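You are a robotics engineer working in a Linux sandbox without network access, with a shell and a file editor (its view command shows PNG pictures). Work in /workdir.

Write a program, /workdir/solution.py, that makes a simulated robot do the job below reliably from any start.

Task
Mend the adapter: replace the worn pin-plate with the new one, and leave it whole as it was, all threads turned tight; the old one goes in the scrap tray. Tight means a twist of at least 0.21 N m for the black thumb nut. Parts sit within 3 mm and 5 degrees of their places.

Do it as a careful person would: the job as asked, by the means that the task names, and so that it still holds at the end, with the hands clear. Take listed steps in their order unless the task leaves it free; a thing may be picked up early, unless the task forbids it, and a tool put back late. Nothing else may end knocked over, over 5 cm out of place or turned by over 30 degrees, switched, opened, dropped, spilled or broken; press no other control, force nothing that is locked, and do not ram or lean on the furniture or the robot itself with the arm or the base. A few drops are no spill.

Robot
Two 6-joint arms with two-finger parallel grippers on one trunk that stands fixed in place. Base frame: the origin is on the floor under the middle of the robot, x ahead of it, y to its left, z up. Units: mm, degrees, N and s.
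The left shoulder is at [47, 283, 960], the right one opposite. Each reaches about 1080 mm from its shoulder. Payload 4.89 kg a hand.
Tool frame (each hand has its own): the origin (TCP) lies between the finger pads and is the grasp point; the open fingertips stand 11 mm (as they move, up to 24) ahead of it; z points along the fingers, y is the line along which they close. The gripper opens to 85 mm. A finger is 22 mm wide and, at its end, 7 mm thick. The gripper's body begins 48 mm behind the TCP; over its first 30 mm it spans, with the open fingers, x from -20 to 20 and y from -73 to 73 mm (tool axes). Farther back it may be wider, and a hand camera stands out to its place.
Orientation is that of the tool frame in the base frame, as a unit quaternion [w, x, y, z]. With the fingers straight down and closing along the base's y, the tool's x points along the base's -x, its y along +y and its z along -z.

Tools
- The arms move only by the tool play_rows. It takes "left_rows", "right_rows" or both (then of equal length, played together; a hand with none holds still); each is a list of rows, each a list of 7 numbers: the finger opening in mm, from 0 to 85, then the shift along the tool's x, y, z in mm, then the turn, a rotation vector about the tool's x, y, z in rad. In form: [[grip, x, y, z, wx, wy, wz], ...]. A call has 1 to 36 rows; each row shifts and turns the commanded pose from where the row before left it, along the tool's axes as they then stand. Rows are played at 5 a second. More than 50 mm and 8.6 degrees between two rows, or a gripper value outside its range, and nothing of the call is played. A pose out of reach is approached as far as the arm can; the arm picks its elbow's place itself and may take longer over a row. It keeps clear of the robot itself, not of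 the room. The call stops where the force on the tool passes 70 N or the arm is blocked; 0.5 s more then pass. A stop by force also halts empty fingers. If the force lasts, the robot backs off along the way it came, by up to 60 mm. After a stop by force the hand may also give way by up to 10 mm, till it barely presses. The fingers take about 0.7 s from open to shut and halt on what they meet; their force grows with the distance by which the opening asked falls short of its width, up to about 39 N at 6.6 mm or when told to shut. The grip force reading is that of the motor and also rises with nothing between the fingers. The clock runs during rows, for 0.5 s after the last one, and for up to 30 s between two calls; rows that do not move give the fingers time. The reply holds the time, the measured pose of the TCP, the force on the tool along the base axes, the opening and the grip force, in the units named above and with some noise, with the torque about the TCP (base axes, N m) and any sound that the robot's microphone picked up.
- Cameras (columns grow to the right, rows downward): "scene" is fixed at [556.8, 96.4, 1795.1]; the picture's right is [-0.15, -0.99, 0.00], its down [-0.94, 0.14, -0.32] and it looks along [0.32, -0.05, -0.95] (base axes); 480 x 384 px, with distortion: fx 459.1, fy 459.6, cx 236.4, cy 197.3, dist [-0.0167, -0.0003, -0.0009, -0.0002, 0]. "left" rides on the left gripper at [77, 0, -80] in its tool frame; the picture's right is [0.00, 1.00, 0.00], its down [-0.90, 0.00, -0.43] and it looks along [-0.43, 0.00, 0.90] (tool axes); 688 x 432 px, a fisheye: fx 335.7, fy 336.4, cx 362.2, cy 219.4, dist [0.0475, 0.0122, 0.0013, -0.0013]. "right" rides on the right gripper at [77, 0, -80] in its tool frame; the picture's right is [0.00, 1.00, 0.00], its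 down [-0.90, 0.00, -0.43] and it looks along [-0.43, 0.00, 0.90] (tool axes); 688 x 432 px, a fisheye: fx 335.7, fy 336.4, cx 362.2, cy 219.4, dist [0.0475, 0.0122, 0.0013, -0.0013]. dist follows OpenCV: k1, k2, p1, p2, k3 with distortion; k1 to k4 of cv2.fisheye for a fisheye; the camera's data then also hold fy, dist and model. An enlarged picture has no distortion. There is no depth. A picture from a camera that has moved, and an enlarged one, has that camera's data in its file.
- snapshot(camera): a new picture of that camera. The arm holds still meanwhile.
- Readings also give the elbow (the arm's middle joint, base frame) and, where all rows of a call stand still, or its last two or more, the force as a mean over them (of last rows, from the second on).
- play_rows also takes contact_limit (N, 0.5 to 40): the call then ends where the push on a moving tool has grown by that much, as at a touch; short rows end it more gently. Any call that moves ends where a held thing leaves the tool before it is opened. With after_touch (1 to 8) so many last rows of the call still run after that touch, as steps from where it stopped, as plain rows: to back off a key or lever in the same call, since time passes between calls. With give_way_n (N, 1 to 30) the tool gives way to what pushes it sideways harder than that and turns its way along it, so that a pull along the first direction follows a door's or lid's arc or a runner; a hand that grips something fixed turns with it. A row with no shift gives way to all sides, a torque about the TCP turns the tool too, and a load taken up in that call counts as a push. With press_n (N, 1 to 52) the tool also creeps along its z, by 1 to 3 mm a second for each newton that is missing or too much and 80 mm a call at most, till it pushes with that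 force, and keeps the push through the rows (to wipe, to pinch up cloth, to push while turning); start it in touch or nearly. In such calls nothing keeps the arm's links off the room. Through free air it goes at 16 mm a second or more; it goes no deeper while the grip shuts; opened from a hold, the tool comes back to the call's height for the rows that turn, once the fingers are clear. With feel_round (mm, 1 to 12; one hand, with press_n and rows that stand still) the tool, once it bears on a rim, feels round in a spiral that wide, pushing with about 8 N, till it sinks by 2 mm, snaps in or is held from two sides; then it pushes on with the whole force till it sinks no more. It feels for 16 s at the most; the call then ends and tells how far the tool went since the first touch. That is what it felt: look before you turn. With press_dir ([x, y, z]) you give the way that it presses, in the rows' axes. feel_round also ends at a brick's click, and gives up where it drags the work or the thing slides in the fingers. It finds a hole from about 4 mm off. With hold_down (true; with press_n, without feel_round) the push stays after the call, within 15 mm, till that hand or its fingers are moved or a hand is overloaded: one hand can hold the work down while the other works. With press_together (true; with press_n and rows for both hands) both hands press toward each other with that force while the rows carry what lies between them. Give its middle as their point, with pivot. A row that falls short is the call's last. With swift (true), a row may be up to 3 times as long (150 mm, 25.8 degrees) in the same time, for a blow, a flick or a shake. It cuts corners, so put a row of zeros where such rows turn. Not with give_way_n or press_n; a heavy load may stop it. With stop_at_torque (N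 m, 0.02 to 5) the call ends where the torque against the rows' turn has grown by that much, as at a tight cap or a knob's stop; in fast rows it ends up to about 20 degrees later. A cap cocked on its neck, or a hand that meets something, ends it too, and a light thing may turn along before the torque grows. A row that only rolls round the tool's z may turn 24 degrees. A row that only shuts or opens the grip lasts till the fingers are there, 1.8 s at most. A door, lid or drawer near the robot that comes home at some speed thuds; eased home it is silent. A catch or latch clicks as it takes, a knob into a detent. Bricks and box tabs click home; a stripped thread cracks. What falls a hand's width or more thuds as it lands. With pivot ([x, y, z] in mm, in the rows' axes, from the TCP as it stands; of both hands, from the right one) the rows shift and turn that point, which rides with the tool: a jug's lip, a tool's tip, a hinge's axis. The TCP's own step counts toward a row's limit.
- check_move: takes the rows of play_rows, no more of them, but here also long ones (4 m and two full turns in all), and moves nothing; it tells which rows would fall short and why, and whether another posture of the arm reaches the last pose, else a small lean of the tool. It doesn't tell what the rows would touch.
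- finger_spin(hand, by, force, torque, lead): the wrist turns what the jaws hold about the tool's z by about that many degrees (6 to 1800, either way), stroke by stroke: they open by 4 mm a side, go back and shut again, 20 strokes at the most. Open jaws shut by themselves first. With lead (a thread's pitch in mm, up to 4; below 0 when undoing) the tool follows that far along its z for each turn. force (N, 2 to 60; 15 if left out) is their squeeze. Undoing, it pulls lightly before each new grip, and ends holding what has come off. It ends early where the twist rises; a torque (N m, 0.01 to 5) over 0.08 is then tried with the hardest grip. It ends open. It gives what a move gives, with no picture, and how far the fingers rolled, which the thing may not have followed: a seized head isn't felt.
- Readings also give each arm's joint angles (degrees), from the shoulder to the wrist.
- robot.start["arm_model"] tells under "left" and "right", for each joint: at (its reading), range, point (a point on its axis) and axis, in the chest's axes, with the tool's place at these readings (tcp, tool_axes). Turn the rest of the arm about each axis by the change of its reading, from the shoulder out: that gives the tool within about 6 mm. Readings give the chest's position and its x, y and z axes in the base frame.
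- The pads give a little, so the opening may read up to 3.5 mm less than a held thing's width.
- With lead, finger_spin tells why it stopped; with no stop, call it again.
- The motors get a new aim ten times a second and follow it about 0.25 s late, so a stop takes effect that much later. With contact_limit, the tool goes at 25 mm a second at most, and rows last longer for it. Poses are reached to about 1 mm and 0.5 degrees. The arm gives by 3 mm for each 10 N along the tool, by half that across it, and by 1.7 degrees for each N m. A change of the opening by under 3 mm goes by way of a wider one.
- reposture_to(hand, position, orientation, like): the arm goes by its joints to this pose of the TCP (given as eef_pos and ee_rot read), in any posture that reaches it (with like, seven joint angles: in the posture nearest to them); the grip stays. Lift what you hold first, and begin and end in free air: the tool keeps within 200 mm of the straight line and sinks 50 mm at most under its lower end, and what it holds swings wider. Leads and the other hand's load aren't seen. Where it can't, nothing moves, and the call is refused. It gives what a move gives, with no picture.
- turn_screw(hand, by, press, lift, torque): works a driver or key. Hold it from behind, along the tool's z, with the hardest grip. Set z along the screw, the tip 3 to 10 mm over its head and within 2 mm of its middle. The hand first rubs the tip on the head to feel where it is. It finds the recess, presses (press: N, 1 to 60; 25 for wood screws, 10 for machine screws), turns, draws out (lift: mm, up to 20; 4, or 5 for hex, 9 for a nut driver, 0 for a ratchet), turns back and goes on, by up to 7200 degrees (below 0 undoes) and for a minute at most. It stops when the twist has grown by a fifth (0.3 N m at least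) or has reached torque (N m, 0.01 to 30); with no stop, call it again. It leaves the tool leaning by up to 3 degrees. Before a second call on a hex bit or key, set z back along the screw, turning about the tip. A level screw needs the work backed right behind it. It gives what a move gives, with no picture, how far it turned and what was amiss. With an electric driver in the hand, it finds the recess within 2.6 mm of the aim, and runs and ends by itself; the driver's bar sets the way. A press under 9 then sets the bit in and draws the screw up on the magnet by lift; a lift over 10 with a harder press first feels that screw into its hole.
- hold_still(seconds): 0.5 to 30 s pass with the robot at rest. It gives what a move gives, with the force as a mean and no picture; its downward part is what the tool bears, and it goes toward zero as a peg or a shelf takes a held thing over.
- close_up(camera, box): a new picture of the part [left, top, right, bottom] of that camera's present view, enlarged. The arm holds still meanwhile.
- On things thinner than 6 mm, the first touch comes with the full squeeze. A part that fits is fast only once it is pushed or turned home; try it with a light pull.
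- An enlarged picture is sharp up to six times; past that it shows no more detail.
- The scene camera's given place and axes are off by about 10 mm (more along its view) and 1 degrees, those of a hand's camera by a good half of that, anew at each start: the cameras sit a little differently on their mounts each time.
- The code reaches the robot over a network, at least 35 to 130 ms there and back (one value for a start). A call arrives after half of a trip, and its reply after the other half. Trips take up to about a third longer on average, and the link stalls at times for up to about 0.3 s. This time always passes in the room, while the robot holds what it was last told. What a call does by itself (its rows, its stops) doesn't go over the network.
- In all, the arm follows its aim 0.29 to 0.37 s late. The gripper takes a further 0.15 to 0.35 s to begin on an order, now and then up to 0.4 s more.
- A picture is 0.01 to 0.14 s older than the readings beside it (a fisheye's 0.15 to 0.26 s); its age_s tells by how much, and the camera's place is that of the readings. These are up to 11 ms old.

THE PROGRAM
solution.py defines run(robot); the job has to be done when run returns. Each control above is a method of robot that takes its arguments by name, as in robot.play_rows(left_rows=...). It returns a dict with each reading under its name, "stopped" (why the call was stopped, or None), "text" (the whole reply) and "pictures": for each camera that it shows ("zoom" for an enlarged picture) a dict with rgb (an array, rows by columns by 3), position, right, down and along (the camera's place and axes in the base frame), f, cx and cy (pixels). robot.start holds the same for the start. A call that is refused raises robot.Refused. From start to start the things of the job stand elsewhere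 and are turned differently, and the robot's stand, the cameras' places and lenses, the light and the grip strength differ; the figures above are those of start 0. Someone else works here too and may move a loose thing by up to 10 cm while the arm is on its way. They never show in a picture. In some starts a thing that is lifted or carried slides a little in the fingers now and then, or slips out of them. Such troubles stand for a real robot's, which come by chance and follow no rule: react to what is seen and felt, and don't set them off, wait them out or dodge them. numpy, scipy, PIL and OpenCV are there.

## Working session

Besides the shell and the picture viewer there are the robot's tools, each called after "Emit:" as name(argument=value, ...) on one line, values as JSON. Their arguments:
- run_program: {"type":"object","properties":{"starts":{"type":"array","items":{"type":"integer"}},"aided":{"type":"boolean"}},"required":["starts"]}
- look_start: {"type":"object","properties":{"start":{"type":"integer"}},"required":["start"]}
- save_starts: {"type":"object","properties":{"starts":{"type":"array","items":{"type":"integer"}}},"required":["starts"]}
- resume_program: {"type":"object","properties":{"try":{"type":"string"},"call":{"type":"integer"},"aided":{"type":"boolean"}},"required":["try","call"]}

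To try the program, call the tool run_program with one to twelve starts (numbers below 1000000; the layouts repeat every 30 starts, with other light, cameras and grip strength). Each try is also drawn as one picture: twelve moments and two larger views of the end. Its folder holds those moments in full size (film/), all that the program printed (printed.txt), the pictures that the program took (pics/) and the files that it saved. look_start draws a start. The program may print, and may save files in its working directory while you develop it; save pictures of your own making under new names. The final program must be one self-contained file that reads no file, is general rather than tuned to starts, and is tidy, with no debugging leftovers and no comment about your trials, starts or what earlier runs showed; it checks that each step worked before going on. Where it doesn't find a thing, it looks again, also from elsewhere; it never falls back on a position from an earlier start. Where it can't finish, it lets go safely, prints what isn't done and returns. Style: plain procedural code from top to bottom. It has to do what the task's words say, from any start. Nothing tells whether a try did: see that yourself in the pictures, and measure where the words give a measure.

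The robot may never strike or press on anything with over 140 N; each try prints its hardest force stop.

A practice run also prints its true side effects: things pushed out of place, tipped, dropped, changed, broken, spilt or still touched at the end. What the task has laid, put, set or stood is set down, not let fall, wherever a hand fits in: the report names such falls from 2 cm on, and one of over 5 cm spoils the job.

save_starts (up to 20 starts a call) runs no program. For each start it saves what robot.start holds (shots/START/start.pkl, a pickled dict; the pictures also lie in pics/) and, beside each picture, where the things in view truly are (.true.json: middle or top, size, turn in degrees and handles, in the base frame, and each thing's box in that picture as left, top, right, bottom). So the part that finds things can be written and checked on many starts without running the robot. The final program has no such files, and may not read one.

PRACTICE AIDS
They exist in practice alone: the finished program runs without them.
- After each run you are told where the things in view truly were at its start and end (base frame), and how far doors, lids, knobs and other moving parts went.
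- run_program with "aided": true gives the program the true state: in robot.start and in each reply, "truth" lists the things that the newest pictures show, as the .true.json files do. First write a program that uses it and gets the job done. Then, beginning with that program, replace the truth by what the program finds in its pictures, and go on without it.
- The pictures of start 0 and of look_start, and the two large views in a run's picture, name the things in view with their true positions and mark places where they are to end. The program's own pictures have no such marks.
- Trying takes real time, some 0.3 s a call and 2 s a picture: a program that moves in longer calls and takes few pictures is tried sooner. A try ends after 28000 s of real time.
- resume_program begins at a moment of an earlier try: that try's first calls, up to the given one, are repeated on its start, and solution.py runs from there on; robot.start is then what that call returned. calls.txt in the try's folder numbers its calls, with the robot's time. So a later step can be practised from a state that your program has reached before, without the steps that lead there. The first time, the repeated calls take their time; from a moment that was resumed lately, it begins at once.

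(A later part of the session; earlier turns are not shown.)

View /workdir/runs/039_start86/film.png

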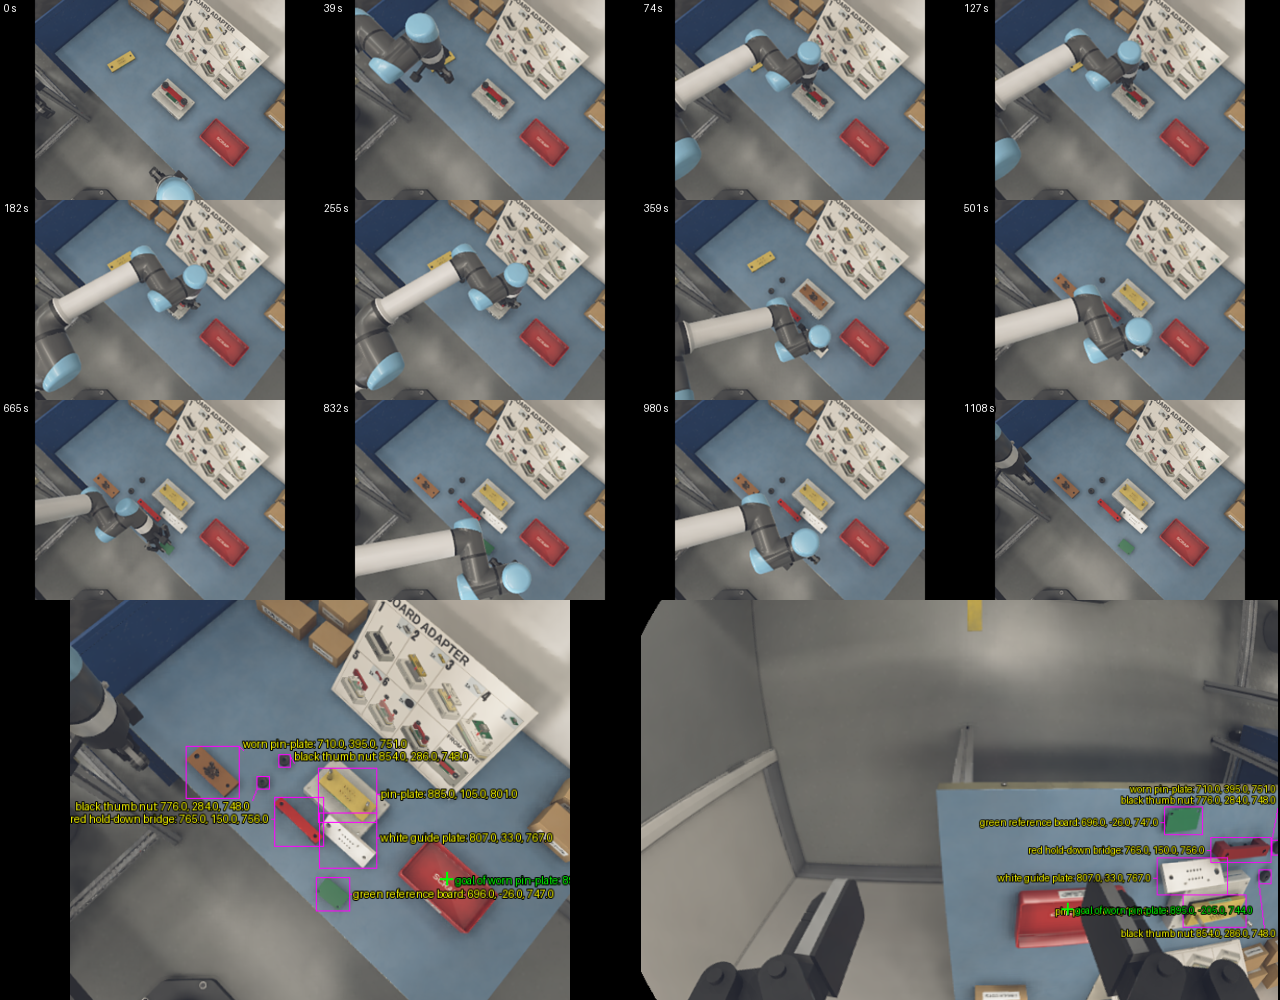

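```bash
cd /workdir && sed -n 1,560p solution.py
```

```text
"""Replace the worn pin-plate of the board adapter and put the old one in the scrap tray.

Things are located by fitting their outlines to pictures from the hand cameras, whose mounts
are measured first. A pose is a 4 x 4 matrix; lengths are in mm and angles in degrees.
"""
from contextlib import suppress
from functools import lru_cache
from itertools import product

import cv2
import numpy as np
from numpy.linalg import inv, norm
from scipy.ndimage import map_coordinates
from scipy.optimize import minimize
from scipy.spatial import KDTree
from scipy.spatial.transform import Rotation

WORKER, HELPER = 'left', 'right'    # the hand on the adapter's side, and that on the tray's
RESTS = {WORKER: (600, 380, 1080), HELPER: (550, -380, 1080)}
LOOKOUTS = {WORKER: ((750, 280), (750, 50), (780, 480), (640, 250)),
            HELPER: ((740, 0), (800, -200), (640, -200))}
BENCH_GUESS = 740.0      # usual bench height; the real one is measured
POST_X = 56.0            # the posts stand this far from the adapter's middle
POST_TOP = 115.0
TRAY_FLOOR = 4.0
THREAD = 7.0             # how far a nut runs on its thread
PITCH = 1.25
ARM_LENGTH = 817.0       # upper arm and forearm together
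REACH = 865.0            # a hand works on the bench up to this far from under its shoulder
WRIST_LINK = 100.0       # between two joints of the wrist
HAND_LENGTH = 242.0      # from the last of them to the TCP
WRIST = 167.0            # how far the wrist is rolled either way
TWIST_AIM = 0.34         # N m
TWIST_ENOUGH = 0.27      # N m: the 0.21 asked for, and the sensor's noise
CLEAR = 10.0             # kept over other things on the way
HOVER = 25.0             # the last look before a grip is taken from this much higher
FINGER_PLAY = 11.0       # the fingers open this much wider than what they take
WORK_ROOM = 400.0        # the hands work no farther than this from the adapter
CABINET = 590.0          # from the adapter to the cabinet at its left
SIDE_BENCH = (-370, 430, 170)   # from the adapter to the top corner of the next bench
MOVED = 135.0            # a thing that someone has moved is sought within this distance
GOOD_FIT = 0.6           # share of a thing's outline that a picture has to confirm
SURE_FIT = 0.7           # the same for a thing that could be anywhere

# The least and the most of hue, saturation and brightness, once the bench has its usual colour.
BENCH_COLOUR = (105, 126, 150)
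COLOURS = {'bench': ((195, 0.19, 75), (232, 0.5, 400)), 'white': ((-60, 0, 95), (300, 0.17, 400)),
           'red': ((-20, 0.42, 50), (6, 1, 400)), 'brown': ((4, 0.18, 45), (38, 0.7, 400)),
           'yellow': ((39, 0.25, 90), (70, 1, 400)), 'green': ((120, 0.22, 40), (185, 1, 400)),
           'grey': ((-60, 0, 0), (300, 0.29, 92)), 'black': ((-60, 0, 0), (300, 0.36, 68))}
DARK = ['black', 'grey']
CELL = 2.5               # the size of a cell in the map of the bench
MAP = np.dstack(np.meshgrid(np.arange(450, 1150, CELL), np.arange(-500, 800, CELL)))
UP = np.array([0.0, 0.0, 1.0])

world = {}


class Trouble(Exception):
    """A step has not worked."""


class DeadEnd(Trouble):
    """A step has not worked, and another try would be useless or unsafe."""


# ---------------------------------------------------------------- geometry

def pose(shift=(0, 0, 0), turn=(0, 0, 0)):
    """The pose with this position and this rotation vector."""
    matrix = np.eye(4)
    matrix[:3, :3] = cv2.Rodrigues(np.radians(np.array(turn, float)))[0]
    matrix[:3, 3] = shift
    return matrix


def turn_of(matrix):
    return Rotation.from_matrix(matrix[:3, :3]).as_rotvec(degrees=True)


def heading_of(vector):
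    return np.degrees(np.arctan2(vector[1], vector[0]))


def yaw_of(matrix):
    return heading_of(matrix[:, 0])


def tilt_of(matrix):
    return np.degrees(np.arccos(np.clip(matrix[2, 2], -1, 1)))


def raised(matrix, height):
    return pose((0, 0, height)) @ matrix


def apply(matrix, points):
    return np.asarray(points, float) @ matrix[:3, :3].T + matrix[:3, 3]


def unit(vectors):
    return vectors / np.maximum(norm(vectors, axis=-1, keepdims=True), 1e-9)


def turn_between(one, other):
    """The shortest rotation vector that takes one direction to the other."""
    normal = np.cross(one, other)
    return unit(normal) * np.degrees(np.arctan2(norm(normal), np.dot(one, other)))


def pointed_like(model, matrix):
    """The pose, given half a turn if its x points against the model's."""
    return matrix @ pose(turn=(0, 0, 180 * (matrix[:3, 0] @ model[:3, 0] < 0)))


def agree(one, other, shift, angle):
    """Whether two poses differ by less than this shift and this angle."""
    change = inv(one) @ other
    return norm(change[:3, 3]) < shift and norm(turn_of(change)) < angle


def prism(polygon, low, high, bevel):
    """A convex solid: its corners, its face planes and points along its edges.

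    Each edge point comes with the edge's direction and the normals of its two faces.
    """
    count = len(polygon)
    foot, top = np.c_[polygon, np.full(count, low)], np.c_[polygon, np.full(count, high)]
    sides = unit(np.cross(np.roll(foot, -1, 0) - foot, UP))
    edges = []
    for i in range(count):
        j = (i + 1) % count
        for a, b, other in ((top[i], top[j], UP), (foot[i], foot[j], -UP),
                            (foot[j], top[j], sides[j])):
            steps = max(1, round(norm(b - a) / 2.5))
            edges += [(a + (b - a) * (k + 0.5) / steps, unit(b - a), sides[i], other)
                      for k in range(steps)]
    return {'corners': np.r_[foot, top], 'normals': np.r_[sides, [UP, -UP]], 'bevel': bevel,
            'offsets': np.r_[np.sum(sides * foot, 1), high, -low], 'edges': np.array(edges)}


def block(xs, ys, zs, bevel=0.3):
    (x0, x1), (y0, y1) = sorted(xs), sorted(ys)
    return prism(np.array([[x0, y0], [x1, y0], [x1, y1], [x0, y1]], float), *zs, bevel)


def circle(count):
    angles = np.arange(count) * 2 * np.pi / count
    return np.c_[np.cos(angles), np.sin(angles)]


def rod(middle, radius, zs, sides=8, bevel=0.0):
    return prism(middle + circle(sides) * radius / np.cos(np.pi / sides), *zs, bevel)


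def bores(zs, *holes):
    """Points on the rims of holes given as (x, y, radius), each with the rim's direction."""
    return np.array([((x + radius * c, y + radius * s, z), (-s, c, 0))
                     for x, y, radius in holes for z in zs for c, s in circle(round(3 * radius))]
                    ).reshape(-1, 2, 3)


# Each thing in its own frame: the origin under its middle, x toward the post with the collar.
# body: the solids that have its colours; extras: its other solids; seat: its place on the base;
# entry: the height over its seat from which it is free; holds: the pose and the size of boxes
# that the fingers can take across their y; slant: how it leans when it stands on end;
# dark: where it is black.
PIN_BLOCK = block((-68, 68), (-20, 20), (38, 50))
PIN_PLATE = {'body': [block((-70, 70), (-25, 25), (0, 12))], 'extras': [],
             'rims': bores((0, 12), (POST_X, 0, 7.0), (-POST_X, 0, 4.8)),
             'seat': (0, 0, 50), 'entry': POST_TOP - 50,
             'holds': [(pose((0, 0, 6)), (140, 50, 12))]}
NUT = {'body': [rod((0, 0), 14.6, (5, 16), 32, 0.8), rod((0, 0), 8, (0, 5), 16)], 'extras': [],
       'rims': bores((0, 16), (0, 0, 4.3)), 'colours': DARK, 'dark': [rod((0, 0), 15, (0, 16))],
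       'entry': POST_TOP - 104, 'holds': [(pose((0, 0, 10.5)), (0, 29.5, 11))]}
THINGS = {
    'base': {'body': [block((-90, 90), (-57.5, 57.5), (3, 38), 2.5)],
             'extras': [PIN_BLOCK] + [rod((x, 0), 4, (50, POST_TOP)) for x in (POST_X, -POST_X)],
             'rims': bores(()), 'colours': ['white', 'red', 'green'], 'dark': [PIN_BLOCK],
             'seat': (0, 0, 0)},
    'worn pin-plate': dict(PIN_PLATE, colours=['brown'], dark=[rod((0, 0), 18, (12, 22))]),
    'new pin-plate': dict(PIN_PLATE, colours=['yellow']),
    'guide plate': {'body': [block((-70.3, 70.3), (-27.2, 27.2), (0, 10))], 'extras': [],
                    'rims': bores((0, 10), (POST_X, 0, 6.7), (-POST_X, 0, 4.8)),
                    'colours': ['white', 'green'], 'seat': (0, 0, 62), 'entry': POST_TOP - 62,
                    'holds': [(pose((0, 0, 5)), (140, 54, 10))]},
    'board': {'body': [block((-34.1, 34.1), (-22, 22), (0, 1.6))],
              'extras': [block((-12, 12), (-13, 9), (1.6, 13.6), 0.8),
                         block((22, 30), (12, 19), (1.6, 2.8)),
                         block((-33, -26), (8, 20), (1.6, 7.6))],
              'rims': bores((0, 1.6), (28, -15.5, 2.8), (-28, -15.5, 2.8)), 'colours': ['green'],
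              'seat': (0, 0, 72), 'entry': 8, 'holds': [(pose((0, -2, 7.6)), (24, 22, 12))]},
    'bridge': {'body': [block((-70, 70), (-12, 12), (22, 32), 0.6),
                        block((44, 68), (-12, 12), (0, 22), 0.6),
                        block((-68, -44), (-12, 12), (0, 22), 0.6)], 'extras': [],
               'rims': bores((0, 32), (POST_X, 0, 5.2), (-POST_X, 0, 5.2)), 'colours': ['red'],
               'seat': (0, 0, 72), 'entry': POST_TOP - 72, 'slant': 2 / 22,
               'dark': [block((-44, 44), (-12, 12), (0, 22))],
               'holds': [(pose((0, 0, 27)), (140, 24, 10)),
                         (pose((POST_X, 0, 16), (90, 0, 0)), (24, 32, 24)),
                         (pose((-POST_X, 0, 16), (90, 0, 0)), (24, 32, 24))]},
    'first nut': dict(NUT, seat=(POST_X, 0, 104)),
    'second nut': dict(NUT, seat=(-POST_X, 0, 104)),
    'scrap tray': {'body': [block((-100, 100), (-60, 60), (0, 35), 1.5)], 'extras': [],
                   'rims': bores(()), 'colours': ['red']},
}
TRAY_SHELL = [block((-100, 100), (-60, 60), (0, TRAY_FLOOR)),
              block((-100, 100), (56, 60), (0, 35)), block((-100, 100), (-60, -56), (0, 35)),
              block((96, 100), (-60, 60), (0, 35)), block((-100, -96), (-60, 60), (0, 35))]
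HAND_AND_CAMERA = [block((-45, 45), (-45, 45), (-180, -80)),
                   block((20, 110), (-30, 30), (-130, -55))]
NUTS = ('first nut', 'second nut')
AS_FOUND = ('base', 'worn pin-plate', 'guide plate', 'board', 'bridge') + NUTS
MENDED = ('base', 'new pin-plate', 'guide plate', 'board', 'bridge') + NUTS[::-1]


def solids_of(name):
    """The solids that give a thing its outline."""
    return THINGS[name]['body'] + THINGS[name]['extras']


def matter_of(name):
    """The solids of a thing that stand in the way of a look or a finger."""
    return TRAY_SHELL if name == 'scrap tray' else solids_of(name)


def corners_of(solids):
    return np.vstack([solid['corners'] for solid in solids])


def points_on(solids):
    """Points along all edges of these solids."""
    return np.vstack([solid['edges'][:, 0] for solid in solids])


def points_of(name, at):
    return apply(at, points_on(matter_of(name)))


def middle_of(name):
    corners = corners_of(THINGS[name]['body'])
    return (corners.min(0) + corners.max(0)) / 2


def fingertip(opening):
    """How far the fingertips stand ahead of the TCP; they swing on links as they shut."""
    return np.sqrt(57.5 ** 2 - (opening / 2 - 5.5) ** 2) - 33.0


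@lru_cache
def finger_solids(opening):
    tip, gap = fingertip(opening), opening / 2
    return [block((-wide, wide), (side * gap, side * (gap + thick)), zs)
            for side in (1, -1)
            for wide, thick, zs in ((11, 8, (tip - 10, tip)), (11, 15, (tip - 32, tip - 10)),
                                    (20, max(31, 62 - gap), (-80, tip - 32)))]


def hand_solids(opening):
    return finger_solids(opening) + HAND_AND_CAMERA


def depths_in(solids, at, points):
    """How deep each point lies in solids that have this pose; below zero if it is outside."""
    local = apply(inv(at), points)
    return np.max([(solid['offsets'] - local @ solid['normals'].T).min(1) for solid in solids], 0)


def shaded(points, eye, solid, grown):
    """Which points the solid, grown by that much, hides from the eye (all in its frame)."""
    room = solid['offsets'] + grown - solid['normals'] @ eye
    rate = (points - eye) @ solid['normals'].T
    crossing = room / np.where(np.abs(rate) < 1e-9, 1e-9, rate)
    enters = np.where(rate <= -1e-9, crossing, 0).max(1)
    leaves = np.where(rate > -1e-9, crossing, 1).min(1)
    return enters < np.minimum(leaves, 1)


# ---------------------------------------------------------------- where things are

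def carrier_of(name):
    return 'guide plate' if name == 'board' else 'base'


def seat_of(name):
    """Where a part belongs, going by the part whose posts or pins locate it."""
    carrier = carrier_of(name)
    return world['at'][carrier] @ pose(np.subtract(THINGS[name]['seat'], THINGS[carrier]['seat']))


def height_over(name, place):
    return world['at'][name][2, 3] - place[2, 3]


def is_mounted(name):
    """Whether a part is on its posts or pins, at whatever height."""
    if 'entry' not in THINGS[name] or carrier_of(name) not in world['at']:
        return False
    off = inv(seat_of(name)) @ world['at'][name]
    return bool(norm(off[:2, 3]) < 4 and -4 < off[2, 3] < THINGS[name]['entry'] - 1
                and tilt_of(off) < 15)


def is_seated(name):
    """Whether a part lies right down in its place; which way a round or even one points is free."""
    at, seat = world['at'][name], seat_of(name)
    yaws = {'bridge': (0, 180), **dict.fromkeys(NUTS, [yaw_of(inv(seat) @ at)])}.get(name, [0])
    return any(agree(at, seat @ pose(turn=(0, 0, yaw)), 2.5, 4) for yaw in yaws)


def lies_flat(name):
    at = world['at'][name]
    return tilt_of(at) < 4 and abs(at[2, 3] - world['bench']) < 2.5


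def with_riders(name, at):
    """The poses of a thing and of all that is mounted on it, once it has this pose."""
    poses = {name: at}
    for rider, place in world['at'].items():
        if carrier_of(rider) == name and is_mounted(rider):
            poses.update(with_riders(rider, at @ inv(world['at'][name]) @ place))
    return poses


def others_than(name):
    """The poses of all known things but this one and its riders."""
    skipped = with_riders(name, np.eye(4))
    return {other: at for other, at in world['at'].items() if other not in skipped}


def obstacles(name):
    return np.vstack([np.empty((0, 3))] + [points_of(*pair) for pair in others_than(name).items()])


def depths_round(name, points):
    """How deep each point lies in the bench or in the things round the named one."""
    depths = [depths_in(matter_of(other), at, points) for other, at in others_than(name).items()]
    return np.max([world['bench'] - points[:, 2]] + depths, 0)


def overlap(name, solids, at):
    """How deep solids at this pose and what is round the named thing reach into each other."""
    return max(depths_round(name, apply(at, points_on(solids))).max(),
               depths_in(solids, at, obstacles(name)).max())


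# ---------------------------------------------------------------- fitting things to pictures

def camera_of(view):
    return view['tool'] @ world['mount'][view['hand']]


def project(view, points, camera=None):
    """The pixels at which the view shows these points."""
    camera = camera_of(view) if camera is None else camera
    local = (points - camera[:3, 3]) @ camera[:3, :3]
    if view.get('model') == 'fisheye':
        aside = np.maximum(norm(local[:, :2], axis=1), 1e-9)
        angle = np.minimum(np.arctan2(aside, local[:, 2]), 1.4)
        scale = angle * np.polyval(np.r_[view['dist'][::-1], 1], angle ** 2) / aside
    else:
        scale = 1 / np.maximum(local[:, 2], 1.0)
    focal = np.array([view['f'], view.get('fy', view['f'])])
    return local[:, :2] * scale[:, None] * focal + [view['cx'], view['cy']]


def in_sight(view, points, scene):
    """Which points lie in the picture, hidden neither by the fingers nor by a solid thing."""
    eye = camera_of(view)[:3, 3]
    pixels = project(view, points)
    seen = np.all((pixels > 4) & (pixels < np.array(view['rgb'].shape[1::-1]) - 5), axis=1)
    screens = [(view['tool'], view['fingers'], 1.0)]
    screens += [(at, matter_of(name), -0.7) for name, at in scene.items()]
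    for at, solids, grown in screens:
        local = apply(inv(at), np.r_[points, [eye]])
        for solid in solids:
            seen &= ~shaded(local[:-1], local[-1], solid, grown)
    return seen


def contour(view, name, scene):
    """The visible points of a thing's outline and rims, with their normals in the picture.

    If the view asks for it, the edges between two visible faces count as well.
    """
    at, rims = scene[name], THINGS[name]['rims']
    eye = apply(inv(at), camera_of(view)[:3, 3])
    points, ways = [rims[:, 0]], [rims[:, 1]]
    for solid in solids_of(name):
        point, way, one, two = solid['edges'].transpose(1, 0, 2)
        sight = eye - point
        faces = np.sum([np.sum(one * sight, 1) > 0, np.sum(two * sight, 1) > 0], 0)
        shown = faces > 0 if view.get('all edges') else faces == 1
        out = unit(np.cross(way, sight))
        out *= np.sign(np.sum(out * (one + two), 1))[:, None]
        inset = (one + two) / (1 + np.sum(one * two, 1))[:, None]
        points.append((point + solid['bevel'] * (out - inset))[shown])
        ways.append(way[shown])
    points, ways = np.vstack(points), np.vstack(ways)
    seen = in_sight(view, apply(at, points), scene)
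    points, ahead = apply(at, points[seen]), apply(at, points[seen] + 0.1 * ways[seen])
    along = unit(project(view, ahead) - project(view, points))
    return points, along[:, ::-1] * [1, -1]


def nearest_edges(view, pixels, normals, reach):
    """How far along each normal the picture has an edge, and whether it has one at all."""
    steps = np.arange(-reach - 1.5, reach + 1.6, 0.5)
    profile = 0
    for aside in (-2, 0, 2):
        start = pixels + aside * normals[:, ::-1] * [1, -1]
        grid = (start[:, None] + steps[:, None] * normals[:, None]).astype(np.float32)
        profile += cv2.remap(view['smooth'], grid, None, cv2.INTER_CUBIC,
                             borderMode=cv2.BORDER_REPLICATE) / 3
    slope = norm(profile[:, 2:] - profile[:, :-2], axis=2)
    before, here, after = slope[:, :-2], slope[:, 1:-1], slope[:, 2:]
    steps = steps[2:-2]
    peaks = (here >= before) & (here > after) & (here > 0.02)
    merit = peaks * here * np.exp(-(steps / reach) ** 2)
    rows, best = np.arange(len(pixels)), merit.argmax(1)
    before, here, after = before[rows, best], here[rows, best], after[rows, best]
    fine = 0.25 * (after - before) / np.maximum(2 * here - before - after, 1e-9)
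    return steps[best] + np.clip(fine, -0.25, 0.25), peaks[rows, best]


def match_edges(views, names, scene, reach):
    """For each view: the outline points, their normals, the edges found and which were found."""
    matches = []
    for view in views:
        points, normals = map(np.vstack, zip(*[contour(view, name, scene) for name in names]))
        if len(points):
            pixels = project(view, points)
            offsets, found = nearest_edges(view, pixels, normals, reach)
            matches.append((view, points, normals, pixels + offsets[:, None] * normals, found))
    return matches


def support(views, guess):
    """The share of the guessed outline that lies on edges, in the direction where it is least."""
    expected, confirmed = np.eye(2) * 2, np.zeros((2, 2))
    for _, _, normals, _, found in match_edges(views, list(guess), {**world['at'], **guess}, 2):
        expected += normals.T @ normals
        confirmed += normals[found].T @ normals[found]
    return np.linalg.eigvals(inv(expected) @ confirmed).real.min()


def fit_edges(views, guess, freedom, reaches, mount_freedom=(0,) * 6):
    """Move the guessed things, as one, till their outline lies on the pictures' edges.

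    freedom says how far the first thing may be off, along and about the axes of the room or,
    if it is held, of the tool. With mount_freedom the camera's place on its hand is corrected
    as well. Edges are sought within each of the reaches in turn. Returns the new poses.
    """
    hand, first = views[0]['hand'], next(iter(guess))
    axes = turn_of(views[0]['tool']) * (world['held'].get(hand) == first)
    pivot, mount = pose(apply(guess[first], middle_of(first)), axes), world['mount'][hand]
    spread = np.r_[freedom, mount_freedom].astype(float)
    basis = np.diag(spread)[spread > 0]
    amounts = np.zeros(len(basis))

    def changes(values):
        change = values @ basis
        return (pivot @ pose(change[:3], change[3:6]) @ inv(pivot),
                mount @ pose(change[6:9], change[9:]))

    def misses(values, matches, undo):
        shift, camera = changes(values)
        return np.concatenate([
            np.sum((project(view, apply(shift @ undo, points), view['tool'] @ camera) - edges)
                   * normals, 1)[found] for view, points, normals, edges, found in matches])

    fitted = guess
    for reach in reaches:
        undo = inv(changes(amounts)[0])
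        matches = match_edges(views, list(guess), {**world['at'], **fitted}, reach)
        if not matches:
            break
        miss = misses(amounts, matches, undo)
        slopes = np.array([(misses(amounts + nudge, matches, undo) - miss) / 1e-4
                           for nudge in np.eye(len(basis)) * 1e-4])
        step = np.zeros(len(basis))
        for tolerance in np.geomspace(reach, reach / 5, 8):
            weighted = slopes / (1 + ((miss + step @ slopes) / tolerance) ** 2) ** 2 / 8
            step = -np.linalg.solve(weighted @ slopes.T + np.eye(len(basis)),
                                    weighted @ miss + amounts)
        amounts += step
        shift, world['mount'][hand] = changes(amounts)
        fitted = {name: shift @ at for name, at in guess.items()}
    return fitted


def best_fit(views, guesses, freedom):
    """The support and the poses of whichever guess can be brought to fit the pictures best."""
    fits = [fit_edges(views, guess, freedom, reaches)
            for guess in guesses for reaches in ((6, 3, 2), (28, 20, 12, 6, 3, 2))]
    return max(((support(views, fit), fit) for fit in fits), key=lambda pair: pair[0],
               default=(0, {}))


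# ---------------------------------------------------------------- moving

def call(control, **arguments):
    """Use one of the robot's controls and keep the readings that it gives."""
    try:
        reply = getattr(world['robot'], control)(**arguments)
    except world['robot'].Refused as refusal:
        raise Trouble(f'{control} was refused: {refusal}') from None
    world['read'].update(reply)
    return reply


def tool_of(hand):
    turn = Rotation.from_quat(np.roll(world['read'][hand + '_ee_rot'], -1))
    return pose(world['read'][hand + '_eef_pos'], turn.as_rotvec(degrees=True))


def downward(position, yaw, lean=(0, 0, 0)):
    """The tool's pose with the fingers down and its x turned to yaw, then leant over."""
    return pose(position, lean) @ pose(turn=(0, 0, yaw)) @ pose(turn=(180, 0, 0))


def lean_of(tool):
    return 180 - tilt_of(tool)


def shoulder_of(hand):
    return np.add(world['read']['arm_model'][hand]['point'][0], world['read']['chest position'])


def stretch(hand, places):
    """How far these places on the bench lie beyond the hand's easy reach."""
    return norm(places - shoulder_of(hand)[:2], axis=-1) - REACH


def remoteness(hand, places):
    """How far these places lie beyond the hand's easy reach, or beyond the work room's sides."""
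    aside = np.abs(places[..., 1] - world['at']['base'][1, 3])
    return np.maximum(stretch(hand, places), aside - WORK_ROOM)


def arm_heading(hand, tool):
    """The direction in which the arm stretches out for this tool pose."""
    arm = world['read']['arm_model'][hand]
    aside = np.subtract(arm['tcp'], arm['point'][0]) @ arm['axis'][1]
    x, y, _ = apply(tool, (0, 0, -HAND_LENGTH)) - shoulder_of(hand)
    return np.degrees(np.arctan2(y, x) - np.arcsin(aside / np.hypot(x, y)))


def coordinates(hand, tool):
    """The position, yaw and lean of a tool pose. The yaw jumps only where the wrist can't go."""
    lean, outward = turn_between(-UP, tool[:3, 2]), arm_heading(hand, tool)
    return np.r_[tool[:3, 3], outward + (yaw_of(pose(turn=-lean) @ tool) - outward) % 360, lean]


def line(hand, start, end, step=40):
    """The poses on the straight way from start (left out) to end, a row apart."""
    first, last = coordinates(hand, start), coordinates(hand, end)
    way = last - first
    count = int(max(norm(way[:3]) / step, (abs(way[3]) + norm(way[4:])) / 8)) + 1
    return [downward(c[:3], c[3], c[4:]) for c in np.linspace(first, last, count + 1)[1:]]
```

```bash
cd /workdir && sed -n 560,1100p solution.py
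```

```text
    return [downward(c[:3], c[3], c[4:]) for c in np.linspace(first, last, count + 1)[1:]]


def route(hand, end):
    """The poses on a way to end that rises, passes over what stands near it, and comes down."""
    start, name = tool_of(hand), world['held'].get(hand)
    points, step = obstacles(name), 15 if name else 30
    load = corners_of(hand_solids(world['read'][hand + '_width']))
    if name:
        load = np.r_[load, points_of(name, inv(start) @ world['at'][name])]
    way = [start] + line(hand, start, end, 30)
    floors = [points[norm(points[:, :2] - tool[:2, 3], axis=1) < 115 + 4 * lean_of(tool), 2]
              .max(initial=world['bench'] + 30) + CLEAR for tool in way]
    heights = np.array([floor - (load @ tool[2, :3]).min() for floor, tool in zip(floors, way)])
    heights = np.minimum(np.maximum.accumulate(heights), np.maximum.accumulate(heights[::-1])[::-1])
    way = [raised(tool, max(0, height - tool[2, 3])) for height, tool in zip(heights, way)]
    across = [tool for a, b in zip(way, way[1:]) for tool in line(hand, a, b, step)]
    return (line(hand, start, way[0], step) + [way[0]] + across + [way[-1]]
            + line(hand, way[-1], end, step))


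def rows_for(hand, poses):
    steps = [inv(a) @ b for a, b in zip([tool_of(hand)] + poses, poses)]
    return [np.r_[world['grip'][hand], step[:3, 3], np.radians(turn_of(step))].round(6).tolist()
            for step in steps]


def clears_furniture(hand, wrist):
    """Whether the forearm, from its raised elbow to this joint, keeps off the furniture."""
    span = wrist - shoulder_of(hand)
    bend = np.sqrt(max(ARM_LENGTH ** 2 - span @ span, 0)) * unit(np.cross(span, np.cross(UP, span)))
    forearm = np.linspace(wrist, wrist + (bend - span) / 2, 12) - world['at']['base'][:3, 3]
    gaps = norm(np.maximum((forearm - SIDE_BENCH) * (1, -1, 1), 0), axis=1)
    return min(gaps.min(), CABINET - forearm[:, 1].max()) > 80


def has_room(hand, name, tool, width):
    """Whether the arm can take this pose at a thing, with forearm, wrist and open hand clear.

    A leaning hand needs reach to spare, as it travels higher. It is not let lean out over the
    back of the bench, where unknown things stand.
    """
    across = pose(turn=(0, 0, arm_heading(hand, tool)))[:3, 1]
    wrist, inward = apply(tool, (0, 0, -HAND_LENGTH)), unit(np.cross(across, tool[:3, 2]))
    joints = wrist + WRIST_LINK * np.array([inward, inward + across, inward - across, (0, 0, 0)])
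    return (norm(joints[0] + 3 * lean_of(tool) * UP - shoulder_of(hand)) < ARM_LENGTH
            and norm(turn_between(inward, tool[:3, 0])) < WRIST
            and wrist[0] < max(tool[0, 3], world['at']['base'][0, 3]) + 30
            and clears_furniture(hand, joints[1])
            and depths_round(name, joints).max() < -62
            and overlap(name, hand_solids(width + FINGER_PLAY), tool) < -0.5)


def reaches(hand, end):
    """Whether the arm can go to this pose."""
    poses = line(hand, tool_of(hand), end)[::-5][::-1]
    return 'fall short' not in call('check_move', **{hand + '_rows': rows_for(hand, poses)})['text']


def pull_on(hand):
    """How hard the hand is drawn downward."""
    return -world['read'][hand + '_ft_force'][2]


def grips(hand):
    """Whether the fingers stand as far apart as the thing that they went for is wide."""
    return -4 < world['read'][hand + '_width'] - world['width'][hand] < 2.5


def lose(name):
    """Note that a thing and its riders have to be searched for, from where they last were."""
    for thing in with_riders(name, np.eye(4)):
        world['lost'][thing] = world['at'].pop(thing)


def follow(hand, poses, **limits):
    """Move through these poses and come to rest. Returns whether one of the limits stopped it."""
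    start, rows = tool_of(hand), rows_for(hand, poses + [poses[-1]] * 2)
    for first in range(0, len(rows), 36):
        stopped = call('play_rows', **{hand + '_rows': rows[first:first + 36]}, **limits)['stopped']
        if stopped:
            break
    if hand in world['held']:
        name = world['held'][hand]
        world['at'].update(with_riders(name, tool_of(hand) @ inv(start) @ world['at'][name]))
        if not grips(hand):
            lose(world['held'].pop(hand))
            set_grip(hand, world['width'][hand] + FINGER_PLAY)
            raise Trouble(f'the {name} has slipped out of the fingers')
    if stopped and not limits:
        raise DeadEnd(f'the {hand} arm stopped: {stopped}')
    return bool(stopped)


def move(hand, end, step=40, **limits):
    return follow(hand, line(hand, tool_of(hand), end, step), **limits)


def travel(hand, end):
    follow(hand, route(hand, end))
    if not agree(tool_of(hand), end, 15, 10):
        raise Trouble(f'the {hand} arm has fallen short')


def set_grip(hand, opening):
    world['grip'][hand] = opening
    follow(hand, [tool_of(hand)])


def align(hand, goal, within=0.45):
    """Nudge the tool till its readings agree with the goal; the joints have some play."""
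    for _ in range(7):
        miss = inv(tool_of(hand)) @ goal
        if max(norm(miss[:3, 3] * [1, 1, 0.3]), norm(turn_of(miss) * [0.5, 0.5, 1])) < within:
            break
        move(hand, goal, 10)
        if norm(world['read'][hand + '_ft_force'][:2]) > 3:
            break


def lower(hand, depth, step, force=3):
    """Go straight down by this depth, or till a touch. Returns whether there was one."""
    return move(hand, raised(tool_of(hand), -depth), step, contact_limit=force)


def feel_down(hand):
    """Push lightly down and feel round in a small spiral, till what is held sinks no more."""
    tool = tool_of(hand)
    follow(hand, [tool], press_n=4, feel_round=2.5, press_dir=(-tool[2, :3]).tolist())


def roll(hand, angle, pitch=0.0, about=(0, 0, 0), **limits):
    """Turn round a line along the tool's z, following a thread of that pitch."""
    axis = tool_of(hand) @ pose(about)
    turns = np.linspace(0, angle, int(abs(angle) / 23.9) + 2)[1:]
    return follow(hand, [axis @ pose((0, 0, pitch * turn / 360), (0, 0, turn)) @ inv(pose(about))
                         for turn in turns], **limits)


def wrist_of(hand):
    """How far the wrist is rolled from its middle, in the sense that tightens."""
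    arm = world['read']['arm_model'][hand]
    sense = np.sign(np.dot(arm['axis'][-1], arm['tool_axes'][2]))
    return sense * world['read'][hand + '_joint angles'][-1]


# ---------------------------------------------------------------- finding things

def view_from(hand, picture):
    return dict(picture, hand=hand, tool=tool_of(hand),
                fingers=finger_solids(world['read'][hand + '_width']),
                smooth=cv2.GaussianBlur(picture['rgb'].astype(np.float32) / 120, (0, 0), 0.9))


def close_view(hand, name):
    """An enlarged picture of the place where a thing is thought to be."""
    lens = dict(world['lens'][hand], hand=hand, tool=tool_of(hand))
    size = np.array(lens['rgb'].shape[1::-1])
    pixels = np.clip(project(lens, points_of(name, world['at'][name])), 0, size)
    half = size.min() / 2
    middle = np.clip((pixels.min(0) + pixels.max(0)) / 2, half, size - half)
    box = np.r_[middle - half, middle + half].round().astype(int).tolist()
    return view_from(hand, call('close_up', camera=hand, box=box)['pictures']['zoom'])


def wide_view(hand):
    """A whole picture from the hand. It also renews the map of where the bench is bare."""
    view = view_from(hand, call('snapshot', camera=hand)['pictures'][hand])
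    if hand not in world['gain']:
        above_fingers = view['smooth'][:len(view['smooth']) * 2 // 3]
        world['gain'][hand] = np.float32(BENCH_COLOUR) / np.median(above_fingers, axis=(0, 1))
    shades, seen = flatten(view, world['bench'], world['at'])
    seen = cv2.erode(np.uint8(seen), np.ones((7, 7))) > 0
    world['bare'][seen] = coloured(shades, ['bench'])[seen]
    return view


def shades_of(hand, picture):
    """Hue, saturation and brightness of a picture from this hand."""
    shades = cv2.cvtColor(picture * world['gain'][hand], cv2.COLOR_RGB2HSV)
    shades[..., 0] = (shades[..., 0] + 60) % 360 - 60
    return shades


def flatten(view, height, scene):
    """The picture laid out on the map at this height, and where it shows nothing of the scene."""
    eye = camera_of(view)[:3, 3]
    rays = np.dstack([MAP, np.full(MAP.shape[:2], height)]).reshape(-1, 3) - eye
    points = eye + rays * (eye[2] - world['bench']) / (eye[2] - height)
    pixels = project(view, points).reshape(MAP.shape).astype(np.float32)
    seen = unit(rays)[:, 2] < -0.4
    seen[seen] = in_sight(view, points[seen], scene)
    flat = cv2.remap(view['smooth'], pixels, None, cv2.INTER_LINEAR)
    return shades_of(view['hand'], flat), seen.reshape(MAP.shape[:2])


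def coloured(shades, colours):
    return np.any([cv2.inRange(shades, *np.float32(COLOURS[colour])) for colour in colours], axis=0)


def gaps_round(name, turned):
    """For the cells round a thing's middle, how far each lies from the thing, turned so."""
    outline = (points_of(name, turned @ pose(-middle_of(name)))[:, :2] / CELL).round()
    half = int(np.abs(outline).max() + 55 / CELL)
    outside = np.ones((2 * half + 1, 2 * half + 1), np.uint8)
    cv2.fillConvexPoly(outside, cv2.convexHull(outline.astype(np.int32) + half), 0)
    return cv2.distanceTransform(outside, cv2.DIST_L2, 5) * CELL


def sightings(view, name):
    """Rough poses at which the picture has a patch of the thing's colour and shape, best first."""
    middle = middle_of(name)
    height = world['bench'] + middle[2]
    shades, seen = flatten(view, height, others_than(name))
    patches = np.float32(coloured(shades, THINGS[name]['colours']) & seen)
    ground = np.float32(np.where(seen, coloured(shades, ['bench']), 0.5)) - patches
    turns = [pose(turn=(0, 0, yaw)) for yaw in range(0, 180, 180 if name in NUTS else 5)]
    scores = []
    for turned in turns:
        gaps = gaps_round(name, turned)
        inner, ring = np.float32(gaps == 0), np.float32((gaps > 4) & (gaps < 15 + middle[2]))
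        scores.append(cv2.filter2D(patches, -1, inner / inner.sum()) ** 2
                      * (1 + cv2.filter2D(ground, -1, ring / ring.sum())))
    scores, found = np.array(scores), []
    while scores.max() > 0.2 and len(found) < 10:
        turn, row, column = np.unravel_index(scores.argmax(), scores.shape)
        found.append(pose((*MAP[row, column], height)) @ turns[turn] @ pose(-middle))
        scores[:, norm(MAP - MAP[row, column], axis=2) < 30 + 2 * middle[2]] = 0
    return found


def adopt(views, guesses, shift, angle, least):
    """Note the best of the guesses, slid and turned to fit the views. Returns whether it fits."""
    quality, fit = best_fit(views, guesses, (shift, shift, 0, 0, 0, angle))
    if quality > least:
        world['at'].update(fit)
    return quality > least


def spot(view, name):
    """Look in a whole picture for a thing that stands on the bench. Returns whether it is there."""
    places = sightings(view, name)
    if name in world['at']:
        before = world['at'][name]
        places = [pointed_like(before, at) for at in places if norm((at - before)[:2, 3]) < MOVED]
    return adopt([view], [with_riders(name, at) for at in places[:4]], 15, 8, SURE_FIT)


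def confirm(hand, name):
    """Measure a thing that should lie where it was last seen. Returns whether it does."""
    either_way = name not in NUTS + ('base', 'bridge', 'scrap tray') and not is_mounted(name)
    guesses = [with_riders(name, world['at'][name] @ pose(turn=(0, 0, yaw)))
               for yaw in ((0, 180) if either_way else (0,))]
    return adopt([close_view(hand, name)], guesses, 8, 5, GOOD_FIT)


def measure_held(hand):
    """See how the held thing sits in the fingers, where it may slide. Returns whether it shows."""
    name, view = world['held'][hand], close_view(hand, world['held'][hand])
    at = world['at'][name]
    freedom = (6, 1, 1, 0, 0, 0) if name in NUTS else (6, 1, 3, 0.3, 3, 1.5)
    quality, fit = best_fit([view], [with_riders(name, at)], freedom)
    if quality < GOOD_FIT + 0.15 * (name not in NUTS):
        pads = tool_of(hand) @ pose((0, 0, fingertip(world['width'][hand]) - 5))
        guesses = [with_riders(name, pads @ pose((slide, 0, sag), (0, swing, 0)) @ inv(pads) @ at)
                   for slide, sag, swing in product((0, 8, -8), (0, 5), (0, 10, -10, 25, -25))]
        quality, fit = best_fit([view], guesses, (6, 1, 3, 0.3, 8, freedom[5]))
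    if quality > GOOD_FIT:
        world['at'].update(fit)
    return quality > GOOD_FIT


def lookouts(hand):
    return [downward((x, y, world['bench'] + 290), 180) for x, y in LOOKOUTS[hand]]


def find(hand, name):
    """Locate a thing: where it was last seen, else anywhere in sight, else from elsewhere."""
    known = name in world['at']
    if known and confirm(hand, name):
        return
    if hand in world['held']:
        measure_held(hand)
    if not known or lies_flat(name):
        for lookout in [tool_of(hand)] * known + lookouts(hand):
            travel(hand, lookout)
            if spot(wide_view(hand), name):
                return
    if known and 'holds' in THINGS[name]:
        lose(name)
    raise Trouble(f'the {name} is not to be seen')


def is_still_there(hand, name):
    """Locate a thing anew. Returns whether it is as near to the hand as it was thought to be."""
    before = inv(tool_of(hand)) @ world['at'][name]
    find(hand, name)
    return agree(before, inv(tool_of(hand)) @ world['at'][name], 8, 15)


def hover(hand, names, place):
    """Go to the tool pose that place() gives, till a look at these things bears it out."""
    for _ in range(5):
        travel(hand, place())
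        if all(is_still_there(hand, name) for name in names):
            return
    raise Trouble(f'the hand does not get over the {names[-1]}')


def look_at_adapter():
    hover(WORKER, ['base'], lambda: downward(apply(world['at']['base'], (0, 0, 190)), 180))


def calibrate(hand, names):
    """Find these things, stacked as one, and measure the camera's mount on views all round them."""
    def stack(at):
        return {name: at @ pose(np.subtract(THINGS[name]['seat'], THINGS[first]['seat']))
                for name in names}

    first, given, play = names[0], world['mount'][hand], (6, 6, 6, 1, 1, 1)
    for lookout in lookouts(hand) * 2:
        travel(hand, lookout)
        view = wide_view(hand)
        guesses = [stack(at) for at in sightings(view, first) if stretch(hand, at[:2, 3]) < 60]
        quality, fit = best_fit([view], guesses, (15, 15, 6, 0, 0, 8))
        if quality < SURE_FIT:
            continue
        at = raised(fit[first], world['bench'] - fit[first][2, 3])
        world['at'].update(stack(at))
        wide, close = [view], []
        for yaw, lean in ((90, 0), (180, 0), (180, 30), (270, 0)):
            middle = np.mean([place[:3, 3] for place in stack(at).values()], axis=0)
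            travel(hand, downward(middle, yaw) @ pose(turn=(0, -lean, 0)) @ pose((0, 0, -124)))
            wide.append(view_from(hand, call('snapshot', camera=hand)['pictures'][hand]))
            at = fit_edges(wide, stack(at), (20, 20, 0, 0, 0, 5), (40, 24, 16, 8, 4), play)[first]
            world['at'].update(stack(at))
            close.append(close_view(hand, first))
        fit = max(stack(at), stack(at @ pose(turn=180 * UP)), key=lambda way: support(close, way))
        fit = fit_edges(close, fit, (20, 20, 3 * (hand == WORKER), 0, 0, 10), (6, 4, 3, 2), play)
        if min(support([view], fit) for view in close) > GOOD_FIT:
            world['at'].update(fit)
            world['bench'] = fit[first][2, 3]
            return
        world['mount'][hand] = given
    raise Trouble(f'the {first} is not to be seen')


def free_cells(name, turned, hands, margin):
    """Where the thing, turned so, has this much bare bench round it and these hands reach it."""
    taken = cv2.morphologyEx(np.float32(~world['bare']), cv2.MORPH_OPEN, np.ones((3, 3)))
    for other, at in others_than(name).items():
        cells = ((points_of(other, at)[:, :2] - MAP[0, 0]) / CELL).round().astype(np.int32)
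        cv2.fillConvexPoly(taken, cv2.convexHull(cells), 1)
    free = cv2.filter2D(taken, -1, np.float32(gaps_round(name, turned) < margin)) < 5
    for hand in hands:
        free &= remoteness(hand, MAP) < 0
    return free


# ---------------------------------------------------------------- finding what has fallen

def silhouette(view, solids, at):
    """The pixels that solids at this pose cover."""
    mask = np.zeros(view['rgb'].shape[:2], np.uint8)
    for solid in solids:
        outline = project(view, apply(at, points_on([solid]))).round().astype(np.int32)
        cv2.fillConvexPoly(mask, cv2.convexHull(outline), 1)
    return mask


def signs_of(view, name):
    """How much each pixel speaks for the thing, from -1 to 1.

    Its colour tells little where a known thing has that too, or in a patch that runs out of
    the picture. Another colour tells little where the thing may be hidden.
    """
    shades = shades_of(view['hand'], view['smooth'])
    own = coloured(shades, THINGS[name]['colours'])
    patches = cv2.connectedComponents(np.uint8(own), connectivity=4)[1]
    shared = np.isin(patches, np.append(patches[[0, -1]], patches[:, [0, -1]]))
    screened = fingers = silhouette(view, view['fingers'], view['tool']) > 0
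    for other, at in sorted(world['at'].items(), key=lambda pair: pair[1][2, 3]):
        covered, dark = (cv2.dilate(silhouette(view, solids, at), None, iterations=2) > 0
                         for solids in (solids_of(other), THINGS[other].get('dark', [])))
        shared[covered] = coloured(shades, THINGS[other]['colours'][:1])[covered]
        shared |= (dark | fingers) & coloured(shades, DARK)
        screened = screened | covered
    signs = np.float32(np.where(own, 1 - 0.95 * shared, 0.4 * screened - 0.6))
    return cv2.GaussianBlur(signs, (0, 0), 1.0)


def colour_evidence(views, name, at):
    """The sum of the signs in the pixels that a thing at this pose would cover."""
    masks = [silhouette(view, THINGS[name]['body'], at) for view in views]
    return sum(cv2.mean(view['signs'], mask)[0] * cv2.countNonZero(mask)
               for view, mask in zip(views, masks))


def edge_evidence(views, name, at):
    """For each point of the outline of a thing at this pose, how well it lies on an edge."""
    matches = match_edges(views, [name], {**world['at'], name: at}, 2)
    return np.hstack([0] + [found * np.exp(-norm(project(view, points) - edges, axis=1) ** 2)
                            for view, points, _, edges, found in matches])


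def likely_pose(views, name, place, lie, tumbled):
    """The pose near a place at which a thing, rolled by this angle, best matches the colours."""
    def placed(values):
        return (pose(values[:3], values[5] * UP) @ pose(turn=(0, values[4] * tumbled, 0))
                @ pose(turn=(lie + values[3] * tumbled, 0, 0)) @ pose(-middle_of(name)))

    def loss(values):
        return -colour_evidence(views, name, placed(values))

    random = np.random.default_rng(lie)
    middles = random.uniform((-150, -150, 0), (150, 150, POST_TOP + 20), (100000, 3))
    middles += (*place, world['bench'])
    signs = sum(map_coordinates(view['signs'], project(view, middles).T[::-1], order=0)
                for view in views)
    middles = middles[np.argsort(-random.normal(signs, 0.3))[:150]]
    best = min(np.c_[middles, random.uniform(-1, 1, middles.shape) * (30, 40, 180)], key=loss)
    for step in (15, 5):
        options = {'initial_simplex': np.r_[[best], best + step * np.eye(6)], 'maxfev': 150}
        best = minimize(loss, best, method='Nelder-Mead', options=options).x
    return placed(best)


def refined(views, name, at, tilt):
    """The pose near this one that fits the edges, if it may tilt by about this much."""
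    return fit_edges(views, {name: at}, (10, 10, 10, tilt, tilt, 10), (10, 6, 4, 3, 2))[name]


def possible_poses(views, name, place):
    """Poses that fit the views: on the thing's posts, or near a place, on any side or tumbled."""
    for height in np.arange(0, THINGS[name]['entry'] + 2, 7):
        yield refined(views, name, seat_of(name) @ pose(height * UP), 5 * (height > 0))
    for lie, tumbled in product((0, 90, 180, 270), (False, True)):
        rough = likely_pose(views, name, place, lie, tumbled)
        drop = points_of(name, rough)[:, 2].min() - world['bench']
        for yaw, height in product((0, 180), (0,) if tumbled else (0, -drop)):
            yield refined(views, name, raised(rough, height) @ pose(turn=yaw * UP), 10 * tumbled)


def levelled(name, at):
    """The pose with the thing exactly on one of its sides, if it is nearly so.

    A plate's outline is the same from both sides; it is taken to lie right way up.
    """
    if 'plate' in name and tilt_of(at) > 100:
        at = at @ pose(2 * middle_of(name), (180, 0, 0))
    nearest = max(np.r_[at[:3, :3].T, -at[:3, :3].T], key=lambda axis: axis[2])
    middle = apply(at, middle_of(name))
    level = pose(middle, turn_between(nearest, UP)) @ pose(-middle) @ at
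    return level if np.abs(points_of(name, level) - points_of(name, at)).max() < 2.5 else at


def unrest(name, at):
    """How far a thing at this pose would sink in, float, or hang over the points that bear it."""
    points, near = points_of(name, at), obstacles(name)
    sunk = depths_round(name, points)
    depths = np.r_[sunk, depths_in(solids_of(name), at, near)]
    bearing = np.float32(np.r_[points, near][depths > min(depths.max(), 0) - 3, :2])
    overhang = -cv2.pointPolygonTest(cv2.convexHull(bearing), apply(at, middle_of(name))[:2], True)
    return max(sunk.max(), -depths.max(), min(overhang, 15))


def recognise(views, name, place):
    """The pose in which the views show a thing near a place, or None."""
    def merit(at):
        return (max(colour_evidence(views, name, at), 0) * sum(edge_evidence(views, name, at) - 0.4)
                * np.interp(unrest(name, at), (1.5, 5.5, 60), (1, 0.7, 0.2)))

    views = [{**view, 'signs': signs_of(view, name), 'all edges': 'plate' in name}
             for view in views]
    at = max(possible_poses(views, name, place), key=merit)
    pivot = pose(THINGS[name]['holds'][-1][0][2, 3] * UP)
    nudges = [pose(*nudge) for nudge in np.random.default_rng(0).normal(0, 5, (60, 2, 3))]
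    for change in nudges + [pose(turn=turn) for turn in 180 * np.eye(3)]:
        at = max(at, refined(views, name, at @ pivot @ change @ inv(pivot), 10), key=merit)
    if (colour_evidence(views, name, at) < 400 or edge_evidence(views, name, at).mean() < 0.5
            or unrest(name, at) > 20):
        return None
    return levelled(name, at)


def views_round(hand, place):
    """Pictures of a place from several sides."""
    views, base = [], world['at']['base'][:2, 3]
    middle = np.clip(place, base - (WORK_ROOM, WORK_ROOM - 100), base + (40, WORK_ROOM - 100))
    world['grip'][hand] = 85
    for offset in ((-30, 0), (-40, 120), (-140, 0), (-40, -120)):
        tool = downward((*(middle + offset), world['bench'] + 170), 180)
        if reaches(hand, tool):
            travel(hand, tool)
            views.append(wide_view(hand))
    return views


def review(views):
    """Locate the known things on the bench anew, as far as they show; they may have shifted.

    One that is missing is sought only when nothing is lost, as a lost thing may cover it.
    """
    for name in list(filter(lies_flat, world['at'])):
        at = world['at'][name]
        if not adopt(views, [with_riders(name, at)], 8, 5, SURE_FIT + 0.1) and not world['lost']:
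            for view in views:
                if all(in_sight(view, points_of(name, at), others_than(name))) and spot(view, name):
                    break


def note_found(views, name, at):
    """Note where a lost thing is. A board on its pins also shows how the plate under it lies."""
    before, carrier = world['lost'].pop(name), carrier_of(name)
    world['at'][name] = pointed_like(before, at) if name == 'bridge' else at
    if name == 'board':
        under = refined(views, carrier, at @ inv(seat_of(name)) @ world['at'][carrier], 5)
        if edge_evidence(views, carrier, under).mean() > 0.6:
            world['at'][carrier] = levelled(carrier, under)
    if is_seated(name):
        world['at'][name] = seat_of(name)


def search(hand, name):
    """Find a lost thing: under where it was last, else wherever something looks like it."""
    def places():
        yield world['lost'][name][:2, 3]
        for lookout in lookouts(hand):
            travel(hand, lookout)
            for at in sightings(wide_view(hand), name)[:4]:
                if np.all(np.abs(at - world['at']['base'])[:2, 3] < (250, WORK_ROOM + 80)):
                    yield at[:2, 3]

    for place in places():
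        views = views_round(hand, place)
        if len(views) < 2:
            continue
        review(views)
        at = recognise(views, name, place)
        if at is not None:
            note_found(views, name, at)
```

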